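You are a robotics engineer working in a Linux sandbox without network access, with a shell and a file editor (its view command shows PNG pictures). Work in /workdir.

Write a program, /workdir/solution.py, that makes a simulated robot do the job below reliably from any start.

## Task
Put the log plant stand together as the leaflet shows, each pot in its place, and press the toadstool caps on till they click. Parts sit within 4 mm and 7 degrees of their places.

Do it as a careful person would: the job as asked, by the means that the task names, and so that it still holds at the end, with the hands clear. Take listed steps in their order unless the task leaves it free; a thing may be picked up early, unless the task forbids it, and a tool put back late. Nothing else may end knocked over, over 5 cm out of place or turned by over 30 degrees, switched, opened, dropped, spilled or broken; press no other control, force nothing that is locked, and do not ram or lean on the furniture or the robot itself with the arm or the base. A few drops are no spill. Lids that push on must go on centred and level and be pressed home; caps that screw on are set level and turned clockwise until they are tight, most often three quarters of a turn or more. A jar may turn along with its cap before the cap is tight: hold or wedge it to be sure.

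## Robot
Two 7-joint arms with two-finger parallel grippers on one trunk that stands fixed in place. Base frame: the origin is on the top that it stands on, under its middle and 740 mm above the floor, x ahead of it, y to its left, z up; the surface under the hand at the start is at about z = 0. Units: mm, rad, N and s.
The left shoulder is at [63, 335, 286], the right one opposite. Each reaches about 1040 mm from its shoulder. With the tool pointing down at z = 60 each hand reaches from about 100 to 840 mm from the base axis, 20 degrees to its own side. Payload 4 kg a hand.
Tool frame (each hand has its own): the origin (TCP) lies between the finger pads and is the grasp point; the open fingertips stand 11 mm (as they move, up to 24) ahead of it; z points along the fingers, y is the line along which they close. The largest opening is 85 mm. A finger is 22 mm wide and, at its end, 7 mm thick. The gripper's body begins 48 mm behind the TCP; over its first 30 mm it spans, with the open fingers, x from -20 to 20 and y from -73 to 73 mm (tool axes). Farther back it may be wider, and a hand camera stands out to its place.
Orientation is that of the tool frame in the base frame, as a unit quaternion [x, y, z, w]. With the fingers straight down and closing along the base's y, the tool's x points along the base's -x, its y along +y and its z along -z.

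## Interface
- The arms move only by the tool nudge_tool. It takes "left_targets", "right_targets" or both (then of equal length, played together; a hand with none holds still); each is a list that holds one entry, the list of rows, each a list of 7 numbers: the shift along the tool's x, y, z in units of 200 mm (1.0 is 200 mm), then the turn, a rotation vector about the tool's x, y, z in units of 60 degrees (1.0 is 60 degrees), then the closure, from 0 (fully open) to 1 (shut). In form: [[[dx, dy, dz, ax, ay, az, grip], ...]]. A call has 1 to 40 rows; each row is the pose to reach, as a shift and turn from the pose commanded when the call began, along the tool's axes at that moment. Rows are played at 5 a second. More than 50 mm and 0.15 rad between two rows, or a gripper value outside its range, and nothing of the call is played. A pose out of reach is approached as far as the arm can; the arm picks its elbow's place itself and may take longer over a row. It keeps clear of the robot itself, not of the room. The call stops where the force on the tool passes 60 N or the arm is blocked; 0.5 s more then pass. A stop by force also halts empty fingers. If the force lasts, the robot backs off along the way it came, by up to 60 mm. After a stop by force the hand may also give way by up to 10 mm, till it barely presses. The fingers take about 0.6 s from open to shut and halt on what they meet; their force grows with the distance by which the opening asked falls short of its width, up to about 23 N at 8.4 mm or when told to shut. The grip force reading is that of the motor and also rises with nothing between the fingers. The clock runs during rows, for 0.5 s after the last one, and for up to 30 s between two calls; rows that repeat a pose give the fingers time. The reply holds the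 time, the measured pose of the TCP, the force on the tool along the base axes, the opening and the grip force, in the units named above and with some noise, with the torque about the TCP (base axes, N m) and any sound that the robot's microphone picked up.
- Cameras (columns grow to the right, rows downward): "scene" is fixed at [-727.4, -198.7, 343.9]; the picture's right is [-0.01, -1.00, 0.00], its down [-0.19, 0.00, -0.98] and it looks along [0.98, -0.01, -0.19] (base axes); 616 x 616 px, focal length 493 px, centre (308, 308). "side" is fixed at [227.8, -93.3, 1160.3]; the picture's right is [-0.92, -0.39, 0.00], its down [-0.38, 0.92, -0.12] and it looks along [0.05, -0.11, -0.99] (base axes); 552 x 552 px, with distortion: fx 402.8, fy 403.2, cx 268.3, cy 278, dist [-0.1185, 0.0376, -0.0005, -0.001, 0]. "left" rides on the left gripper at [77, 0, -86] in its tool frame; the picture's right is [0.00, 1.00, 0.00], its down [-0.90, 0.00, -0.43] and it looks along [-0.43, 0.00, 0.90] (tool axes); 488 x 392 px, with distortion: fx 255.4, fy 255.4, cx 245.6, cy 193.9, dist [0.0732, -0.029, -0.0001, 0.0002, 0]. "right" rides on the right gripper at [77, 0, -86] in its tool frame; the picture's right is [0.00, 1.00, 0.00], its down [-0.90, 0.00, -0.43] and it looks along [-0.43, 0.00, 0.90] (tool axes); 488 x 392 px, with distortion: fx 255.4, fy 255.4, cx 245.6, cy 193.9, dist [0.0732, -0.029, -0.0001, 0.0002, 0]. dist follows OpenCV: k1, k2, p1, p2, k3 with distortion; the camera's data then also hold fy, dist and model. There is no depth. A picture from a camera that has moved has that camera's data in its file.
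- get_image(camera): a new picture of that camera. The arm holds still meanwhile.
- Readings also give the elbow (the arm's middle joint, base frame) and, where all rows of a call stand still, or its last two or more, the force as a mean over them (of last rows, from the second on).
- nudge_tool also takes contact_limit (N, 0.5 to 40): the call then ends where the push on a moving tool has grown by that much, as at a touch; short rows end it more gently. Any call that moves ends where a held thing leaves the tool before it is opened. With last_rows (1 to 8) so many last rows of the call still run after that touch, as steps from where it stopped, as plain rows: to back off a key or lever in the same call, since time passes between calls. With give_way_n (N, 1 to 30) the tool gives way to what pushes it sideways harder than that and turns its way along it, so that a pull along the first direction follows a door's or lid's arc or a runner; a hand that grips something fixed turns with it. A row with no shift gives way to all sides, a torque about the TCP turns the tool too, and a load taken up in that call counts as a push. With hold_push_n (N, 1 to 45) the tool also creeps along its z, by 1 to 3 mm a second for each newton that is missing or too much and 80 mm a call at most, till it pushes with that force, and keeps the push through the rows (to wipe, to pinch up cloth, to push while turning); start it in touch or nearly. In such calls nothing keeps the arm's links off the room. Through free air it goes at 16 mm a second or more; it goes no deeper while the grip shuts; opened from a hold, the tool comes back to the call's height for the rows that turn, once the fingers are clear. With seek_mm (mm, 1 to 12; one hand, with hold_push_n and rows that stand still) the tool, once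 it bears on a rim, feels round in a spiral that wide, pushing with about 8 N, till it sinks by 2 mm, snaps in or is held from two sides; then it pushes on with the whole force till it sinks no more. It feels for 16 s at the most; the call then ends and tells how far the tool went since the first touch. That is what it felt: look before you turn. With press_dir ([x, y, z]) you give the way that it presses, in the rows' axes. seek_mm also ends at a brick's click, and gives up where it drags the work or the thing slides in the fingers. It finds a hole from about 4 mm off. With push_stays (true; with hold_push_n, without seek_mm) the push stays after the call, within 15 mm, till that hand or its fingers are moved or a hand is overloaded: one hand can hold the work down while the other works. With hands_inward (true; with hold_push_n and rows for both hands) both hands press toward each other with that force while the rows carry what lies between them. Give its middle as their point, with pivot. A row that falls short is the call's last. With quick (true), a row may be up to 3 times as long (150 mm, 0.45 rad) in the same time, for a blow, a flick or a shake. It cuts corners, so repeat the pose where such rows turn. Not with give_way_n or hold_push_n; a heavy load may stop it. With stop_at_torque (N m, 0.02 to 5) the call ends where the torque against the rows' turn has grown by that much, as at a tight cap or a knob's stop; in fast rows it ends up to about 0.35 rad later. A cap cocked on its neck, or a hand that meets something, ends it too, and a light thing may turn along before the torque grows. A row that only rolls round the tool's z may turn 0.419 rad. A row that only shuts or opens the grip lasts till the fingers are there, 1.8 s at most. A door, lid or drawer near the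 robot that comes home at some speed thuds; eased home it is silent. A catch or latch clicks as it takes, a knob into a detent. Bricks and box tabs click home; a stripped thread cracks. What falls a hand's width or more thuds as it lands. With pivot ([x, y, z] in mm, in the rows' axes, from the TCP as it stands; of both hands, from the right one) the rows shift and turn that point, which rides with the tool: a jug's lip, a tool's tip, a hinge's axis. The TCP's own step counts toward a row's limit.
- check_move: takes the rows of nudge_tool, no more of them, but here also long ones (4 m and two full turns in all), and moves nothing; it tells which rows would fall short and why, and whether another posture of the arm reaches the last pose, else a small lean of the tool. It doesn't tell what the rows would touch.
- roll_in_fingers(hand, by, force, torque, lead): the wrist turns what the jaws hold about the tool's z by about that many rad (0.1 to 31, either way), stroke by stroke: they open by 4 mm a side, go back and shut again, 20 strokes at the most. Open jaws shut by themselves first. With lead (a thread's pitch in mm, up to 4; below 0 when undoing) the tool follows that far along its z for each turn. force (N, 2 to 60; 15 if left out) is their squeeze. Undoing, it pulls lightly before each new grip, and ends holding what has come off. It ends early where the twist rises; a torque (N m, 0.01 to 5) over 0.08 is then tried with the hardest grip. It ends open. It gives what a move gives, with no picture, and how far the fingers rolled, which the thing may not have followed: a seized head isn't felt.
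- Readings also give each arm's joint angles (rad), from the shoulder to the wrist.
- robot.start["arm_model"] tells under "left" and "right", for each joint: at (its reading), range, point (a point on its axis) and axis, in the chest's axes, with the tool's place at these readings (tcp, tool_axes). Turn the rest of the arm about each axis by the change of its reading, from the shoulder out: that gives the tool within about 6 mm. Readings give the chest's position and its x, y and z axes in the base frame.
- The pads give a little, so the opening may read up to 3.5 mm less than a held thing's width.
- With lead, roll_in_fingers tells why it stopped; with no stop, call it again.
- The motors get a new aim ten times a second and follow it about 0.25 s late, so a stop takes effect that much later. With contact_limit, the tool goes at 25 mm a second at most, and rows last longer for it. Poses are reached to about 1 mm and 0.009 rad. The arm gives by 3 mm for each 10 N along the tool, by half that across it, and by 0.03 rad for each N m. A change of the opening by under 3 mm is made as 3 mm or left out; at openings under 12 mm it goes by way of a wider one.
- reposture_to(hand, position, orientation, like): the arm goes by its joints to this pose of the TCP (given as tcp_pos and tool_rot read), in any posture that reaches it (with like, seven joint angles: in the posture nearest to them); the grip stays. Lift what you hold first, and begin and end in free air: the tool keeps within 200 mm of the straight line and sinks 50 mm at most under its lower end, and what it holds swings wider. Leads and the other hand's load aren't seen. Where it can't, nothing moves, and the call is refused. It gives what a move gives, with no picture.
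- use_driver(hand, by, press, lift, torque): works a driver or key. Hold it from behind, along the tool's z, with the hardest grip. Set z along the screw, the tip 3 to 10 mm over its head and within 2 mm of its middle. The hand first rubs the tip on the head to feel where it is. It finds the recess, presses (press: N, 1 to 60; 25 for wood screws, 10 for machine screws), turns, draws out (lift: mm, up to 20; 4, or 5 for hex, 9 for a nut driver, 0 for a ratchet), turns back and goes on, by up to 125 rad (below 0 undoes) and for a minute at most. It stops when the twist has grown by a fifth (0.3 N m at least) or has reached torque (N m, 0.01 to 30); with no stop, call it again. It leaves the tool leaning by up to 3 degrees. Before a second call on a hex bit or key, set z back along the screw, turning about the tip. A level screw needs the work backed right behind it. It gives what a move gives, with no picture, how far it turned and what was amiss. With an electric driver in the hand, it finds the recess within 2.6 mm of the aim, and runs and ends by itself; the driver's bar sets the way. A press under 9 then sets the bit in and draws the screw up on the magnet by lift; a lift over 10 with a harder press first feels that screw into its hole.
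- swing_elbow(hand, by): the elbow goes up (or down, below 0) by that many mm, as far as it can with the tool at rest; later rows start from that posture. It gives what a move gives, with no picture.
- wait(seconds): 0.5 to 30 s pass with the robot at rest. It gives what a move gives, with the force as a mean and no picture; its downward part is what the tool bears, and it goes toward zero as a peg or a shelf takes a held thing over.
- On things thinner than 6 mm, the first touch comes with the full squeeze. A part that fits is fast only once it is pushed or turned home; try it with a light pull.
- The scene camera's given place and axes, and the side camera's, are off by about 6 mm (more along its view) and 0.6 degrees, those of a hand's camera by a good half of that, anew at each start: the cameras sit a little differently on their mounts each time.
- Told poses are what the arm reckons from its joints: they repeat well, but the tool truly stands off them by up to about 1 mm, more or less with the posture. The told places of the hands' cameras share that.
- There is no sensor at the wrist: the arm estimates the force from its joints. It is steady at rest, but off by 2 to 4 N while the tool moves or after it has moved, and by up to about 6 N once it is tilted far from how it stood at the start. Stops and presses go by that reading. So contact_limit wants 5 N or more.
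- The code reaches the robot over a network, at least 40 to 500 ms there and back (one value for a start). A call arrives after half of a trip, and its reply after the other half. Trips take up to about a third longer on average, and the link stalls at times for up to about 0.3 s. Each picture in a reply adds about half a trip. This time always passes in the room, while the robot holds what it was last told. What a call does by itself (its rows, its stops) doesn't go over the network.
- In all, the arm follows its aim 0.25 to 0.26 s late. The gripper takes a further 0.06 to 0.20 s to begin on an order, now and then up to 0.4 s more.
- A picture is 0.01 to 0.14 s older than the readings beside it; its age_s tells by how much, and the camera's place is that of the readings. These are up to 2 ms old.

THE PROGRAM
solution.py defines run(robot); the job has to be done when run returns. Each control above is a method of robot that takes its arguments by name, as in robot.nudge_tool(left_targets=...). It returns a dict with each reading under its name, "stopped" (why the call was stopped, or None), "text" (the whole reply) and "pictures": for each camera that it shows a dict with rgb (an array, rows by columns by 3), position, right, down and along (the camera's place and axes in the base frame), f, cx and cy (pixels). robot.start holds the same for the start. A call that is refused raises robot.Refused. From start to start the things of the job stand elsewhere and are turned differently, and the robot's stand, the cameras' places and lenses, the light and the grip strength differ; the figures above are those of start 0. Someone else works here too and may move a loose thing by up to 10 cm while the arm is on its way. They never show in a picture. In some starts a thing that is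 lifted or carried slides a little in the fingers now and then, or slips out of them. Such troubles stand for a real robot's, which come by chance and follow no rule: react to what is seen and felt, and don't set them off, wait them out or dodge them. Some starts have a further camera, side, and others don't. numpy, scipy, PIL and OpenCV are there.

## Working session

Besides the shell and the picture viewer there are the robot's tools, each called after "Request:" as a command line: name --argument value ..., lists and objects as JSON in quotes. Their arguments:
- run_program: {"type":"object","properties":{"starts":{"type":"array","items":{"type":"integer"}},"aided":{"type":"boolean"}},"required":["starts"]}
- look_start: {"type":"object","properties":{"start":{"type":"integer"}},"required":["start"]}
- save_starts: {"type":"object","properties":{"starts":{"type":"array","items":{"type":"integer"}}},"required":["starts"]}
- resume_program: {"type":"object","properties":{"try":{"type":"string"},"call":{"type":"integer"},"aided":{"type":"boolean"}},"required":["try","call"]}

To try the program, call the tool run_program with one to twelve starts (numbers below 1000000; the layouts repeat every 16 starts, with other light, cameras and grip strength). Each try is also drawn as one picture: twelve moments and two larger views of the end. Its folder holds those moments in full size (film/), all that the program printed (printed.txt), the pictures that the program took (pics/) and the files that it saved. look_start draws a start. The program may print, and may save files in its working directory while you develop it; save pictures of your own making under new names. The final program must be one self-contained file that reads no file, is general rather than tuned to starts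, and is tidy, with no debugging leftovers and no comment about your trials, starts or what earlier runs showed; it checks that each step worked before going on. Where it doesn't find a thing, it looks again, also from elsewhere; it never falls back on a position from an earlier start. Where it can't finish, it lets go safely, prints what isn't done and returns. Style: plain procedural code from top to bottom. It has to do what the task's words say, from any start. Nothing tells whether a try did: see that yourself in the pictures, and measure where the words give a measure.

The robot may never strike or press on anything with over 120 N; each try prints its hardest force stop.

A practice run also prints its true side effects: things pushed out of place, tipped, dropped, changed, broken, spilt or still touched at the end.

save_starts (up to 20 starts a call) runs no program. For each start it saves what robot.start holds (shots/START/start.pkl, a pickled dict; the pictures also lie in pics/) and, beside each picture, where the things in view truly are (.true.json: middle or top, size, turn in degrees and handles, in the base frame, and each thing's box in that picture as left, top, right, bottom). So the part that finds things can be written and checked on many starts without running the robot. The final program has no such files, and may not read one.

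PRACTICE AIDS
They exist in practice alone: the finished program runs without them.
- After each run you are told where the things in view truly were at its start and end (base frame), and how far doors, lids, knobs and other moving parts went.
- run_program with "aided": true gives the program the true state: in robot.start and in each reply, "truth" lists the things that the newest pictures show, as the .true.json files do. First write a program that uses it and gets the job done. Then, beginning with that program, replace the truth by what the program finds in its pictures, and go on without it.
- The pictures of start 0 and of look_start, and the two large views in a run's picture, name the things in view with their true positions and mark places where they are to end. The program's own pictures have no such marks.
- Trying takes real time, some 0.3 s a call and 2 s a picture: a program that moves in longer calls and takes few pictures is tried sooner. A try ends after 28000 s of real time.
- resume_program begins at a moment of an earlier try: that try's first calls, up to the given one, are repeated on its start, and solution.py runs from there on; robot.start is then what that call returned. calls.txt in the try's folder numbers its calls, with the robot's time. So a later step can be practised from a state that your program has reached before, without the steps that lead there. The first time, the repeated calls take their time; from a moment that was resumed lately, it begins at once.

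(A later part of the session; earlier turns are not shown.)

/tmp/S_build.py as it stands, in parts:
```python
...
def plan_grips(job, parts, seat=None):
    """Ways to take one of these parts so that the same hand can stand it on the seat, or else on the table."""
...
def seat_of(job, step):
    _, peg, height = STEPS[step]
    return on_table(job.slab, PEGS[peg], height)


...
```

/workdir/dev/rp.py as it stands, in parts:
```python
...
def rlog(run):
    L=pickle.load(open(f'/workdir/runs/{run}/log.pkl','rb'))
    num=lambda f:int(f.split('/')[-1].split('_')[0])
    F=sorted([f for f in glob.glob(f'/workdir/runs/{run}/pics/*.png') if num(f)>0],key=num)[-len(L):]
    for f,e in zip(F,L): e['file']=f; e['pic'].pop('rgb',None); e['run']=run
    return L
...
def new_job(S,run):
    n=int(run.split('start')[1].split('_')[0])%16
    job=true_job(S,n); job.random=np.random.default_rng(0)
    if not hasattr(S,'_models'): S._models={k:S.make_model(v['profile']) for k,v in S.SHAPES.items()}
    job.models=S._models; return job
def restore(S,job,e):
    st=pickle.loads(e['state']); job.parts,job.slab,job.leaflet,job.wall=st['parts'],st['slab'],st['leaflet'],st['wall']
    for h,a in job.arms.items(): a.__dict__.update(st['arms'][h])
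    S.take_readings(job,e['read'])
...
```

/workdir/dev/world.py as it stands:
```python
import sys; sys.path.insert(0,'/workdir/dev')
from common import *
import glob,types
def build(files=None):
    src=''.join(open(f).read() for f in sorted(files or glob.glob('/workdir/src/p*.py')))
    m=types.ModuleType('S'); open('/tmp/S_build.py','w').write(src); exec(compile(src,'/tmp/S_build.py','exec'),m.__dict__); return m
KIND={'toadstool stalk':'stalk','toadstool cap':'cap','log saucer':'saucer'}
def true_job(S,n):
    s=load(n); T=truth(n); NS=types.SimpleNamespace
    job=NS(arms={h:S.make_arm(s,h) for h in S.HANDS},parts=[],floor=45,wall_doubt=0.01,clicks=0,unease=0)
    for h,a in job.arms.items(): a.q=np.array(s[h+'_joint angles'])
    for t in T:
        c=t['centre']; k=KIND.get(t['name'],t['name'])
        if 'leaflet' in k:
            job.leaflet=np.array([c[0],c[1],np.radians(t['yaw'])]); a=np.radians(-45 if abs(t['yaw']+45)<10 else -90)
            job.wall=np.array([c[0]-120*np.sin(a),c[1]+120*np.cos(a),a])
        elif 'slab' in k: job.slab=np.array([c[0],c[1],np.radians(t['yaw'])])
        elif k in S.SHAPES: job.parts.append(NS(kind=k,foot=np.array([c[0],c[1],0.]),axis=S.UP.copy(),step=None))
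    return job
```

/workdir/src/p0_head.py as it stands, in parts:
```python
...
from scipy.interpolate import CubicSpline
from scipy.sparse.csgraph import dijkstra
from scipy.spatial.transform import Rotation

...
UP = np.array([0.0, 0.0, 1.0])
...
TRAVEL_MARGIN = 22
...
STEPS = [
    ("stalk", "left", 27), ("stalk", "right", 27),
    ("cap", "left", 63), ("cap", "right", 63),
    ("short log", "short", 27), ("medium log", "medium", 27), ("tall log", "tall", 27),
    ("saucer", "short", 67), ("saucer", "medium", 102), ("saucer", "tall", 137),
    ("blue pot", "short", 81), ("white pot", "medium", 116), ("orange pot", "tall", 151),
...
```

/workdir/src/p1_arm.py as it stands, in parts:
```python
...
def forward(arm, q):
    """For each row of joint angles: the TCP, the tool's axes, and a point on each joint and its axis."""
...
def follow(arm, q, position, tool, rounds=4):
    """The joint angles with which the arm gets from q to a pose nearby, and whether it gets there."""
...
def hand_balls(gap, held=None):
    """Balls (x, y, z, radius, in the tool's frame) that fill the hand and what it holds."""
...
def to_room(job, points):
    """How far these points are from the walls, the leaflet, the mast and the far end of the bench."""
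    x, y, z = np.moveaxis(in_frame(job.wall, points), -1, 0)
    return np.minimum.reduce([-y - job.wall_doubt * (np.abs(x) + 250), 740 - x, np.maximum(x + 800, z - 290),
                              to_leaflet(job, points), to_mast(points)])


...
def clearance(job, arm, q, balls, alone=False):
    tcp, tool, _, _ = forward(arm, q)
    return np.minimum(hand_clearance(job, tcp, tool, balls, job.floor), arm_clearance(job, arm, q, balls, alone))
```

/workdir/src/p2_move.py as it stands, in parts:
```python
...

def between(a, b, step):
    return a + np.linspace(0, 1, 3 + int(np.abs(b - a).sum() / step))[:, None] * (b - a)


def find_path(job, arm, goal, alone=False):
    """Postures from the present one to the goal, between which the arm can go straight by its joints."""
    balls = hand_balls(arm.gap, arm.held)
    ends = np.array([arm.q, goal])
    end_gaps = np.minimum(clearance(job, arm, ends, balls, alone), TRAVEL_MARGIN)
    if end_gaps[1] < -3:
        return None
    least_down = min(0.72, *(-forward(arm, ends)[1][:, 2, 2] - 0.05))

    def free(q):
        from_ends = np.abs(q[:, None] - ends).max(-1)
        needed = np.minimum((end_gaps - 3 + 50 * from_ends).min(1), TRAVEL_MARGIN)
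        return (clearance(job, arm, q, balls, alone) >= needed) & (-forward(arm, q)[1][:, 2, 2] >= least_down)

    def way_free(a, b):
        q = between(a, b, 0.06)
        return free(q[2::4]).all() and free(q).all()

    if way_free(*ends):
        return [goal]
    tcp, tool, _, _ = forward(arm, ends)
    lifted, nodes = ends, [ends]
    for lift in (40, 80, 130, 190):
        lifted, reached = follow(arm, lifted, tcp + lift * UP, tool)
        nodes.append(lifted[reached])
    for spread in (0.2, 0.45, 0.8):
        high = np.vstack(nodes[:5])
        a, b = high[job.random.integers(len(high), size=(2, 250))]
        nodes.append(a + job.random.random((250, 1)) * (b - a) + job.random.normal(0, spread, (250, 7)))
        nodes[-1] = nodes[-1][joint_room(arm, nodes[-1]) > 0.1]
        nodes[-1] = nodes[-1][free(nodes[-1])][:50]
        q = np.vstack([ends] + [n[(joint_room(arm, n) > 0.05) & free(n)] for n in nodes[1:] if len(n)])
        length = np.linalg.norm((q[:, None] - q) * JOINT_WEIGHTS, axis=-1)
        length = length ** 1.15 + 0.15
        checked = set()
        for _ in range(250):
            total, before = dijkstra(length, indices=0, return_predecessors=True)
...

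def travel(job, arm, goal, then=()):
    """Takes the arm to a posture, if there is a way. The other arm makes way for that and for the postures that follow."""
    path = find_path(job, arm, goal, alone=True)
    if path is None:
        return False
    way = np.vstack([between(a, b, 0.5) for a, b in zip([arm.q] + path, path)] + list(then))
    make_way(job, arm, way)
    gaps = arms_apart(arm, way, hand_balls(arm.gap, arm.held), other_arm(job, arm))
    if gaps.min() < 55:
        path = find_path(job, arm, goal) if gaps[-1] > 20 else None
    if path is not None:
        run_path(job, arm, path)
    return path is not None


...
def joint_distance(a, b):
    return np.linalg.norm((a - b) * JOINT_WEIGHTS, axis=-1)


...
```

```bash
cd /workdir; grep -n "" runs/011_start11/printed.txt | sed -n '/740 nudge/,$p' | grep -v "repos\|^[0-9]*:      [a-z ]*mid\|  slab\|is_seated\|fit [25] moved.*\(cap\|stalk\)" | cut -c1-190 | head -170
```

```text
1160:    740 nudge r 1202.1 [274.1, 223.8, 128.6] F [0.6, -2.2, 1.5] gap 0.0 29.8    STOP stopped in row 3 (right hand): the held thing left the tool
1161:Setback: stopped in row 3 (right hand): the held thing left the tool; the commanded pose is now the measured one
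1162:>> recover pic 202
1163:    741 wait r 1204.9 [274.0, 223.8, 128.5] F [0.6, -2.2, 1.3] gap 0.0 29.9  {'seconds': 2}  
1164:>> take_stock pic 202
1165:>> look_round pic 202
1180:>> survey pic 205
1191:  candidates 11 cpu 2.1 
1209:  candidates fallen 11 cpu 1.9 
1218:  FOUND missing ['short log'] hunches [array([-209.36, -164.04,   18.92])]
1219:>> look_round pic 213
1235:  candidates 14 cpu 2.6 
1253:  candidates fallen 14 cpu 1.9 
1262:  FOUND missing ['short log'] hunches [array([363.2 , -63.35,  52.96])]
1263:>> survey pic 216
1275:  candidates 7 cpu 1.5 
1293:  candidates fallen 7 cpu 2.6 
1302:  FOUND missing ['short log', 'saucer', 'blue pot'] hunches [array([ 267.1 , -172.17,   38.36]), array([284.03, -21.72,  44.62]), array([ 549.88, -177.25,   24.99])]
1303:>> look_round pic 223
1311:>> look_round pic 226
1319:  candidates 13 cpu 2.2 
1337:  candidates fallen 13 cpu 1.8 
1346:  FOUND missing ['short log'] hunches [array([330.11, -36.79,  51.52])]
1347:>> survey pic 229
1372:  candidates 8 cpu 2.0 
1390:  FOUND missing [] hunches []
1391:>> fetch 4 ('short log', 'short', 27) pic 237
1392:  plan_grips 0 cpu 0.1
1393:  way 0 None cpu 0.0
1394:  plan_grips 0 cpu 0.2
1395:  way 0 None cpu 0.0
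1396:Setback: no hand gets at the short log
1397:>> recover pic 237
1398:    858 wait r 1456.2 [477.0, -378.5, 293.9] F [2.0, -0.8, 1.8] gap 0.0 29.7  {'seconds': 2}  
1399:>> take_stock pic 237
1400:>> look_round pic 237
1415:>> survey pic 240
1427:  candidates 11 cpu 2.6 
1445:  candidates fallen 11 cpu 2.6 
1454:  FOUND missing ['short log'] hunches [array([240.84, 316.56,  17.58])]
1455:>> look_round pic 248
1468:  candidates 14 cpu 2.3 
1486:  candidates fallen 14 cpu 2.3 
1495:  FOUND missing [] hunches [] 
1497:>> fetch 4 ('short log', 'short', 27) pic 251
1498:  plan_grips 150 cpu 0.2
1499:    903 nudge l 1549.5 [235.6, 346.0, 161.7] F [-0.2, 0.6, 1.0] gap 53.6 0.1    
1502:  way 150 ('left', 'tilt', -15, 'cost', 13.2, 'lift', 210) cpu 0.0
1503:    fit 5 moved [-0.3  0.3 -0.1] short log mid [241. 318.  16.] tilt 91 e0.88 c0.43 s1.0 err [-0.1  0.7 -0.7] tilt 92
1504:    907 nudge l 1556.1 [246.4, 315.8, 71.2] F [0.8, 1.2, 0.5] gap 53.6 0.1    
1505:    fit 5 moved [-1.9 -0.3 -1. ] short log mid [239. 317.  15.] tilt 94 e1.08 c0.64 s1.0 err [-2.   0.5 -1.8] tilt 92
1506:    909 nudge l 1558.8 [244.8, 315.8, 31.7] F [0.0, 1.2, 1.5] gap 53.6 0.1  {'contact_limit': 10}  
1507:    fit 5 moved [-0.1  0.   0.9] short log mid [239. 317.  16.] tilt 93 e1.13 c0.45 s1.0 err [-2.1  0.5 -0.9] tilt 92
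1508:    911 nudge l 1561.4 [244.9, 315.7, 32.1] F [0.1, 1.4, 1.8] gap 37.2 40.0    
1509:    fit 5 moved [-0.3 -1.  -0.1] short log mid [239. 316.  16.] tilt 93 e0.89 c0.38 s1.0 err [-2.6  0.3 -1. ] tilt 92
1510:    913 nudge l 1563.8 [243.9, 315.7, 243.7] F [-0.7, 1.5, -0.8] gap 37.2 39.5    
1511:>> set_down pic 255
1512:    fit 1 moved [0.  0.  0.1] short log mid [239. 317. 228.] tilt 93 e0.56 c0.68 s1.0 err [-2.2  1.4 -1.2] tilt 92
1513:    fit 3 moved [-0.7  0.2 -0.6] short log mid [238. 318. 227.] tilt 95 e0.56 c0.69 s1.0 err [-2.9  1.6 -2. ] tilt 92
1514:  way 74 None cpu 13.8
1515:Setback: there is no place to set the short log down
1516:>> recover pic 256
1517:    915 wait r 1580.9 [589.4, -245.1, 293.8] F [1.9, -1.7, 0.4] gap 0.0 30.4  {'seconds': 2}  
1518:>> take_stock pic 256
1519:>> look_round pic 256
1540:>> set_down pic 259
1541:    fit 1 moved [ 0.   0.  -0.1] short log mid [285. -62. 265.] tilt 96 e0.45 c0.75 s1.0 err [ 1.6 -1.4 -1.4] tilt 94
1542:    fit 3 moved [-0.3  0.3  0.2] short log mid [284. -62. 265.] tilt 96 e0.45 c0.75 s1.0 err [ 1.3 -1.1 -1.1] tilt 94
1543:  way 57 None cpu 12.7
1544:Setback: there is no place to set the short log down
1545:>> recover pic 260
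1546:    933 wait r 1633.9 [440.3, -330.1, 380.2] F [2.0, -3.4, 0.4] gap 0.0 29.5  {'seconds': 2}  
1547:>> take_stock pic 260
1548:>> look_round pic 260
1563:>> set_down pic 263
1564:    fit 1 moved [0.  0.  0.3] short log mid [288. -59. 265.] tilt 96 e0.62 c0.73 s1.0 err [ 1.1 -2.4 -1.3] tilt 94
1565:    fit 3 moved [-0.2  0.3  0.3] short log mid [288. -59. 265.] tilt 97 e0.63 c0.73 s1.0 err [ 0.9 -2.1 -1.3] tilt 94
1566:  way 94 None cpu 12.6
1567:Setback: there is no place to set the short log down
1568:>> recover pic 264
1569:    945 wait r 1667.3 [440.1, -330.1, 380.3] F [1.0, -1.5, -1.0] gap 0.0 29.8  {'seconds': 2}  
1570:>> take_stock pic 264
1571:>> look_round pic 264
1583:>> set_down pic 267
1584:    fit 1 moved [ 0.   0.  -0.1] short log mid [310. -51. 266.] tilt 96 e0.54 c0.70 s1.0 err [-0.7 -2.6 -0.4] tilt 94
1585:    fit 3 moved [-0.1  1.2  0.4] short log mid [310. -49. 266.] tilt 97 e0.59 c0.69 s1.0 err [-0.8 -1.5  0.1] tilt 94
1586:  way 68 None cpu 12.1
1587:Setback: there is no place to set the short log down
1588:>> recover pic 268
1589:    954 wait r 1692.4 [440.4, -330.0, 380.5] F [1.6, -1.4, -1.1] gap 0.0 29.8  {'seconds': 2}  
1590:>> take_stock pic 268
1591:>> look_round pic 268
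1606:>> set_down pic 271
1607:    fit 1 moved [ 0.   0.  -0.3] short log mid [350.  85. 363.] tilt 79 e0.58 c0.44 s1.0 err [-1.8 -1.8 -2.2] tilt 77
1608:    fit 3 moved [ 0.1  0.1 -0.3] short log mid [350.  85. 363.] tilt 80 e0.59 c0.44 s1.0 err [-1.7 -1.7 -2.1] tilt 77
1609:  way 70 None cpu 14.9
1610:Setback: there is no place to set the short log down
1611:>> recover pic 272
1612:    966 wait r 1728.3 [304.0, -139.7, 280.6] F [3.5, -3.7, 0.8] gap 0.0 29.9  {'seconds': 2}  
1613:>> take_stock pic 272
1614:>> look_round pic 272
1626:>> set_down pic 275
1627:    fit 1 moved [0.  0.  0.5] short log mid [337. -56. 265.] tilt 96 e0.57 c0.37 s1.0 err [-1.8 -2.8 -0.9] tilt 94
1628:    fit 3 moved [0.2 0.4 0.3] short log mid [337. -55. 265.] tilt 98 e0.58 c0.39 s1.0 err [-1.5 -2.4 -1. ] tilt 94
1641:  way 61 ('left', 'tilt', 75, 'cost', 5.9, 'lift', 90) cpu 10.8
1642:    987 nudge l 1775.9 [143.8, 129.1, 56.3] F [0.1, -0.7, -2.2] gap 37.2 39.2    
1643:    988 nudge l 1778.6 [144.1, 129.6, 29.2] F [0.1, -0.7, 1.7] gap 37.2 39.4  {'contact_limit': 7}  
1644:    989 nudge l 1779.8 [144.1, 129.6, 29.0] F [-0.5, -1.2, 1.9] gap 53.6 0.0    
1645:    990 nudge l 1781.1 [143.4, 129.2, 121.8] F [0.4, -1.5, -1.0] gap 53.6 0.1    
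1646:    fit 2 moved [-0.3 -1.9  0. ] short log mid [159. 128.  24.] tilt 0 e1.18 c0.87 s1.0 err [ 0.5 -1.2 -0.5] tilt 0
1647:>> fetch 4 ('short log', 'short', 27) pic 277
1648:  plan_grips 345 cpu 0.1
1649:    992 nudge r 1783.0 [440.4, -330.4, 379.7] F [2.1, -0.8, 1.3] gap 53.6 0.1    
1655:  way 345 ('right', 'tilt', 0, 'cost', 3.3, 'lift', 90) cpu 0.3
1656:    fit 2 moved [-0.8  0.3  0. ] short log mid [159. 128.  24.] tilt 0 e1.18 c0.83 s1.0 err [-0.3 -0.9 -0.5] tilt 0
1657:    999 nudge r 1795.9 [159.0, 127.5, 84.5] F [0.7, -1.3, 2.0] gap 53.6 0.0    
1658:    fit 2 moved [-0.1 -0.   0. ] short log mid [159. 128.  24.] tilt 0 e1.18 c0.82 s1.0 err [-0.4 -0.9 -0.5] tilt 0
1659:    1001 nudge r 1799.0 [158.5, 127.8, 37.2] F [2.0, -3.4, 1.1] gap 53.6 0.1  {'contact_limit': 10}  
1660:    fit 2 moved [-0.2 -0.2  0. ] short log mid [158. 128.  24.] tilt 0 e1.20 c0.57 s1.0 err [-0.6 -1.1 -0.5] tilt 0
1661:    1003 nudge r 1800.8 [158.5, 128.0, 37.6] F [2.4, -4.0, 1.1] gap 36.9 39.9    
1662:    fit 2 moved [ 0.2 -0.2  0. ] short log mid [159. 128.  24.] tilt 0 e0.84 c0.36 s1.0 err [-0.3 -1.3 -0.5] tilt 0
1663:    1005 nudge r 1802.7 [158.3, 128.0, 128.1] F [2.5, -1.6, -3.3] gap 36.9 40.2    
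1664:>> seat 4 right pic 281
1666:  way 329 ('right', 'tilt', 0, 'cost', 1.9, 'lift', 90) cpu 0.0
1667:    fit 1 moved [0.  0.  0.4] short log mid [274. -77. 142.] tilt 0 e0.84 c0.67 s1.0 err [-0.3 -1.4  0.8] tilt 0
1668:    fit 3 moved [-0.   1.  -0.8] short log mid [274. -76. 141.] tilt 1 e0.87 c0.69 s1.0 err [-0.3 -0.4 -0.4] tilt 0
1670:    1008 nudge r 1806.5 [273.7, -77.2, 94.4] F [1.9, -1.4, -0.8] gap 36.9 39.8    
1671:    fit 1 moved [ 0.  0. -0.] short log mid [274. -78.  82.] tilt 0 e0.79 c0.72 s1.0 err [-0.1 -0.6 -0.3] tilt 0
1672:    fit 3 moved [-0.   0.6 -0.6] short log mid [274. -77.  81.] tilt 1 e0.80 c0.72 s1.0 err [-0.1 -0.  -0.9] tilt 0
1674:    1010 nudge r 1807.9 [273.6, -76.2, 94.7] F [2.1, -1.5, 1.6] gap 36.9 39.9    
1675:    1011 nudge r 1810.6 [274.1, -76.0, 64.6] F [2.8, -3.9, 2.3] gap 36.9 39.8  {'contact_limit': 6}  STOP stopped in row 9 (right hand): contact
1676:    1012 nudge r 1812.3 [274.2, -75.9, 64.6] F [2.1, -2.8, 2.2] gap 36.9 39.9  {'contact_limit': 14}  STOP stopped in row 3 (right hand): contact
1677:    fit 1 moved [0.  0.  0.1] short log mid [274. -76.  52.] tilt 0 e0.62 c0.68 s1.0 err [ 0.4 -1.3  0.1] tilt 0
1678:    fit 3 moved [-0.   0.7 -0.6] short log mid [274. -76.  51.] tilt 1 e0.65 c0.68 s1.0 err [ 0.4 -0.5 -0.7] tilt 0
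1679:    1014 nudge r 1813.9 [274.2, -75.9, 64.5] F [2.1, -2.6, 2.1] gap 53.6 0.1    
1680:    1015 nudge r 1815.2 [273.5, -76.6, 155.2] F [3.3, -2.4, -0.8] gap 53.6 0.1    
1682:    fit 2 moved [0.2 0.3 0. ] short log mid [274. -76.  52.] tilt 0 e0.89 c0.91 s1.0 err [ 0.1 -1.1 -0.5] tilt 0
1683:    fit 5 moved [0.2 0.2 0.5] short log mid [274. -76.  52.] tilt 1 e0.93 c0.91 s1.0 err [ 0.1 -1.3 -0. ] tilt 0
1685:>> fetch 5 ('medium log', 'medium', 27) pic 285
1686:  plan_grips 187 cpu 0.3
1687:  way 187 None cpu 15.0
1688:  plan_grips 1975 cpu 0.8
1689:  way 1975 None cpu 13.7
1690:Setback: no hand gets at the medium log
1691:>> recover pic 285
1692:    1017 wait r 1848.2 [273.5, -76.6, 154.7] F [2.9, -3.2, -0.3] gap 53.6 0.0  {'seconds': 2}  
1693:>> take_stock pic 285
1694:>> look_round pic 285
1711:    fit 2 moved [0.7 0.7 0. ] short log mid [274. -76.  52.] tilt 0 e0.91 c0.72 s3.0 err [ 0.4 -0.7 -0.5] tilt 0
1712:    fit 5 moved [ 0.3  0.8 -1.4] short log mid [274. -76.  50.] tilt 1 e0.94 c0.74 s3.0 err [ 0.1 -0.6 -1.9] tilt 0
1714:>> survey pic 288
1734:  candidates 11 cpu 2.2 
1752:  FOUND missing [] hunches []
1753:>> fetch 5 ('medium log', 'medium', 27) pic 296
1754:  plan_grips 187 cpu 0.4
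1760:  way 187 ('left', 'tilt', -15, 'cost', 2.8, 'lift', 90) cpu 0.2
1761:    fit 2 moved [-0.3  0.3  0. ] medium log mid [ 184. -253.   42.] tilt 0 e1.22 c0.72 s1.0 err [ 0.1  0.2 -0. ] tilt 0
1762:    1063 nudge l 1938.5 [188.7, -251.1, 120.3] F [0.6, 2.0, 1.0] gap 53.6 0.1    
1763:    fit 2 moved [-0.2 -0.5  0. ] medium log mid [ 184. -253.   42.] tilt 0 e1.14 c0.61 s1.0 err [-0.2 -0.2 -0. ] tilt 0
1764:    1065 nudge l 1941.7 [188.2, -252.2, 70.4] F [0.1, 1.3, 2.0] gap 53.6 0.0  {'contact_limit': 10}  
1765:    fit 2 moved [ 0.6 -0.3  0. ] medium log mid [ 184. -254.   42.] tilt 0 e1.16 c0.52 s0.9 err [ 0.4 -0.5 -0. ] tilt 0
1766:    1067 nudge l 1944.0 [188.1, -252.1, 70.7] F [0.4, 1.8, 2.3] gap 34.0 39.9    
1767:    fit 2 moved [ 0.2 -0.7  0. ] medium log mid [ 184. -254.   42.] tilt 0 e0.87 c0.46 s1.0 err [ 0.4 -0.8 -0. ] tilt 0
1768:    1069 nudge l 1945.8 [188.0, -251.6, 161.5] F [0.0, 1.3, -1.0] gap 34.0 39.7    
1769:>> seat 5 left pic 300
1771:  way 526 ('left', 'tilt', -15, 'cost', 0.7, 'lift', 90) cpu 0.0
1772:    fit 1 moved [ 0.   0.  -0.6] medium log mid [ 333. -146.  159.] tilt 0 e0.85 c0.41 s1.0 err [ 0.7 -0.5 -0.4] tilt 0
1773:    fit 3 moved [-1.1 -0.6 -1.5] medium log mid [ 332. -147.  158.] tilt 0 e0.87 c0.43 s1.0 err [-0.4 -1.1 -1.3] tilt 0
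1775:    1072 nudge l 1949.5 [336.3, -143.0, 128.5] F [0.1, 1.6, -0.2] gap 34.0 39.9    
1776:    fit 1 moved [0.  0.  0.2] medium log mid [ 333. -146.   99.] tilt 0 e0.87 c0.45 s1.0 err [ 0.2 -0.6  0.4] tilt 0
```

```bash
cd /workdir; cp -r src src_v1
python - <<'EOF'
import re
p='/workdir/src/p2_move.py'; s=open(p).read()
a=s.index('def between(a, b, step):'); b=s.index('def travel(job, arm, goal, then=()):')
new='''def between(a, b, step):
    return a + np.linspace(0, 1, 3 + int(np.abs(b - a).sum() / step))[:, None] * (b - a)


def get_on(free, a, b):
    """The last free posture on each of the straight ways from a to b, and whether that is the way's end."""
    a, b = np.broadcast_arrays(np.atleast_2d(a), b)
    count = np.ceil(np.abs(b - a).sum(1) / 0.06) + 1
    done, going = np.zeros(len(a)), np.arange(len(a))
    while len(going):
        shares = np.minimum((done[going, None] + np.arange(1, 13)) / count[going, None], 1)
        q = a[going, None] + shares[..., None] * (b - a)[going, None]
        steps = np.cumprod(free(q.reshape(-1, 7)).reshape(-1, 12), 1).sum(1)
        done[going] += steps
        going = going[(steps == 12) & (done[going] < count[going])]
    return a + np.minimum(done / count, 1)[:, None] * (b - a), done >= count


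def find_path(job, arm, goal, alone=False):
    """Postures from the present one to the goal, between which the arm can go straight by its joints.

    Routes are grown from both ends till they meet: first upward, then ever farther afield and less upright."""
    balls = hand_balls(arm.gap, arm.held)
    ends = np.array([arm.q, goal])
    tcp, tool, _, _ = forward(arm, ends)
    end_gaps = np.minimum(clearance(job, arm, ends, balls, alone), TRAVEL_MARGIN)
    if end_gaps[1] < -3:
        return None
    least_down = min(0.72, *(-tool[:, 2, 2] - 0.05))

    def free(q):
        from_ends = np.abs(q[:, None] - ends).max(-1)
        needed = np.minimum((end_gaps - 3 + 40 * from_ends).min(1), TRAVEL_MARGIN)
        return (clearance(job, arm, q, balls, alone) >= needed) & (-forward(arm, q)[1][:, 2, 2] >= least_down)

    if get_on(free, *ends)[1][0]:
        return [goal]
    trees = [[[end]] for end in ends]
    for turn in range(40):
        side = turn % 2
        own, others = (np.array([route[-1] for route in tree]) for tree in (trees[side], trees[1 - side]))
        if turn < 2:
            aims = follow(arm, own[[0] * 4], tcp[side] + np.outer([40, 80, 130, 190], UP), tool[side], 6)[0]
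        else:
            a, b = (heads[job.random.integers(len(heads), size=12)] for heads in (own, others))
            aims = job.random.normal(a + job.random.random((12, 1)) * (b - a), min(0.08 * turn, 1))
            least_down -= 0.15 * (turn > 5)
        aims = np.clip(aims, arm.low + 0.08, arm.high - 0.08)
        starts = joint_distance(aims[:, None], own).argmin(1)
        grown = get_on(free, own[starts], aims)[0]
        meets = joint_distance(grown[:, None], others).argmin(1)
        answers, met = get_on(free, others[meets], grown)
        routes = [trees[side][i] + [q] + trees[1 - side][k][::-1] for i, q, k in zip(starts[met], grown[met], meets[met])]
        if routes:
            route = min(routes, key=lambda route: joint_distance(np.array(route[1:]), route[:-1]).sum())
            return shortened(free, shortened(free, route[::1 if side else -1])[::-1])[1:]
        trees[side] += [trees[side][i] + [q] for i, q in zip(starts, grown) if joint_distance(q, own[i]) > 0.03]
        trees[1 - side] += [trees[1 - side][k] + [q] for k, q in zip(meets, answers) if joint_distance(q, others[k]) > 0.1]
    return None


def shortened(free, route):
    """The route with its corners cut."""
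    stops = np.vstack([np.linspace(a, b, 4)[1:] for a, b in zip(route, route[1:])])
    short, ahead = [route[0]], 0
    while ahead < len(stops):
        ahead += 1 + np.flatnonzero(get_on(free, short[-1], stops[ahead:])[1]).max(initial=0)
        short.append(stops[ahead - 1])
    return short


'''
s=s[:a]+new+s[b:]
open(p,'w').write(s)
p='/workdir/src/p0_head.py'; s=open(p).read()
s=s.replace('from scipy.sparse.csgraph import dijkstra\n','')
open(p,'w').write(s)
p='/workdir/src/p1_arm.py'; s=open(p).read()
s=s.replace('''740 - x, np.maximum(x + 800, z - 290),''','''740 - x, 1050 - z, np.maximum(x + 800, z - 290),''')
open(p,'w').write(s)
EOF
cd dev; cat > t3.py <<'EOF'
from rp import *
S=build(); 
def dbg2(run,i,step):
    L=rlog(run); job=new_job(S,run); restore(S,job,L[i])
    parts=[p for p in job.parts if p.step is None and p.kind==S.STEPS[step][0]]
    ways=S.plan_grips(job,parts,S.seat_of(job,step)); print(len(ways))
    for w in sorted(ways,key=S.total_cost)[:24:4]:
        t=time.time(); p=S.find_path(job,w.arm,w.top,True)
        print(w.arm.hand,w.arm.q,w.top,None if p is None else (len(p),np.abs(np.diff([w.arm.q]+p,axis=0)).max(1).sum().round(1),S.forward(w.arm,np.array(p))[0][:,2].max().round()),round(time.time()-t,2))
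    q=np.random.uniform(-1,1,(144,7))+w.top; balls=S.hand_balls(50)
    t=time.time()
    for i in range(20): S.clearance(job,w.arm,q,balls,True)
    print((time.time()-t)/20/144*1e6,'us')
dbg2('011_start9',195,4)
dbg2('011_start11',285,5)
EOF
python t3.py
```

```text
291
left [ 2.63 -0.13 -0.13  1.74 -0.02  1.52 -1.54] [ 1.61  0.56  0.    1.72 -0.    0.86 -1.35] (3, np.float64(4.1), np.float64(457.0)) 0.42
left [ 2.63 -0.13 -0.13  1.74 -0.02  1.52 -1.54] [ 1.61  0.56  0.    1.72 -0.    0.86 -1.08] (3, np.float64(3.0), np.float64(430.0)) 0.63
left [ 2.63 -0.13 -0.13  1.74 -0.02  1.52 -1.54] [ 1.23  0.64 -0.58  1.71  0.43  0.92 -1.46] None 0.62
left [ 2.63 -0.13 -0.13  1.74 -0.02  1.52 -1.54] [ 1.61  0.56  0.    1.72 -0.    0.86  1.01] (4, np.float64(4.5), np.float64(603.0)) 0.49
left [ 2.63 -0.13 -0.13  1.74 -0.02  1.52 -1.54] [ 1.01  0.81 -1.02  1.7   0.77  1.09 -2.02] (3, np.float64(2.6), np.float64(617.0)) 0.31
left [ 2.63 -0.13 -0.13  1.74 -0.02  1.52 -1.54] [ 1.61  0.56  0.    1.72 -0.    0.86  1.53] (2, np.float64(3.3), np.float64(393.0)) 0.64
41.94188449117872 us
187
left [ 2.62  0.4  -1.31  1.43 -2.75 -1.61 -0.4 ] [ 0.82  0.93 -0.89  1.22 -2.67 -1.15  1.02] (4, np.float64(2.7), np.float64(706.0)) 0.25
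left [ 2.62  0.4  -1.31  1.43 -2.75 -1.61 -0.4 ] [ 0.77  1.12 -1.25  1.11 -2.35 -1.39  1.12] (3, np.float64(3.3), np.float64(350.0)) 0.35
left [ 2.62  0.4  -1.31  1.43 -2.75 -1.61 -0.4 ] [ 0.69  1.08 -1.3   1.31 -2.24 -1.23  0.48] (3, np.float64(3.9), np.float64(942.0)) 0.68
left [ 2.62  0.4  -1.31  1.43 -2.75 -1.61 -0.4 ] [ 0.89  1.17 -1.2   0.88 -2.37 -1.6   1.7 ] (3, np.float64(4.5), np.float64(771.0)) 0.5
left [ 2.62  0.4  -1.31  1.43 -2.75 -1.61 -0.4 ] [ 1.22  0.76 -0.    1.24 -0.29  1.11 -1.62] (3, np.float64(5.2), np.float64(569.0)) 0.57
left [ 2.62  0.4  -1.31  1.43 -2.75 -1.61 -0.4 ] [ 1.65  0.89  0.9   1.26 -0.94  1.38 -1.22] None 0.77
40.82752598656548 us
```

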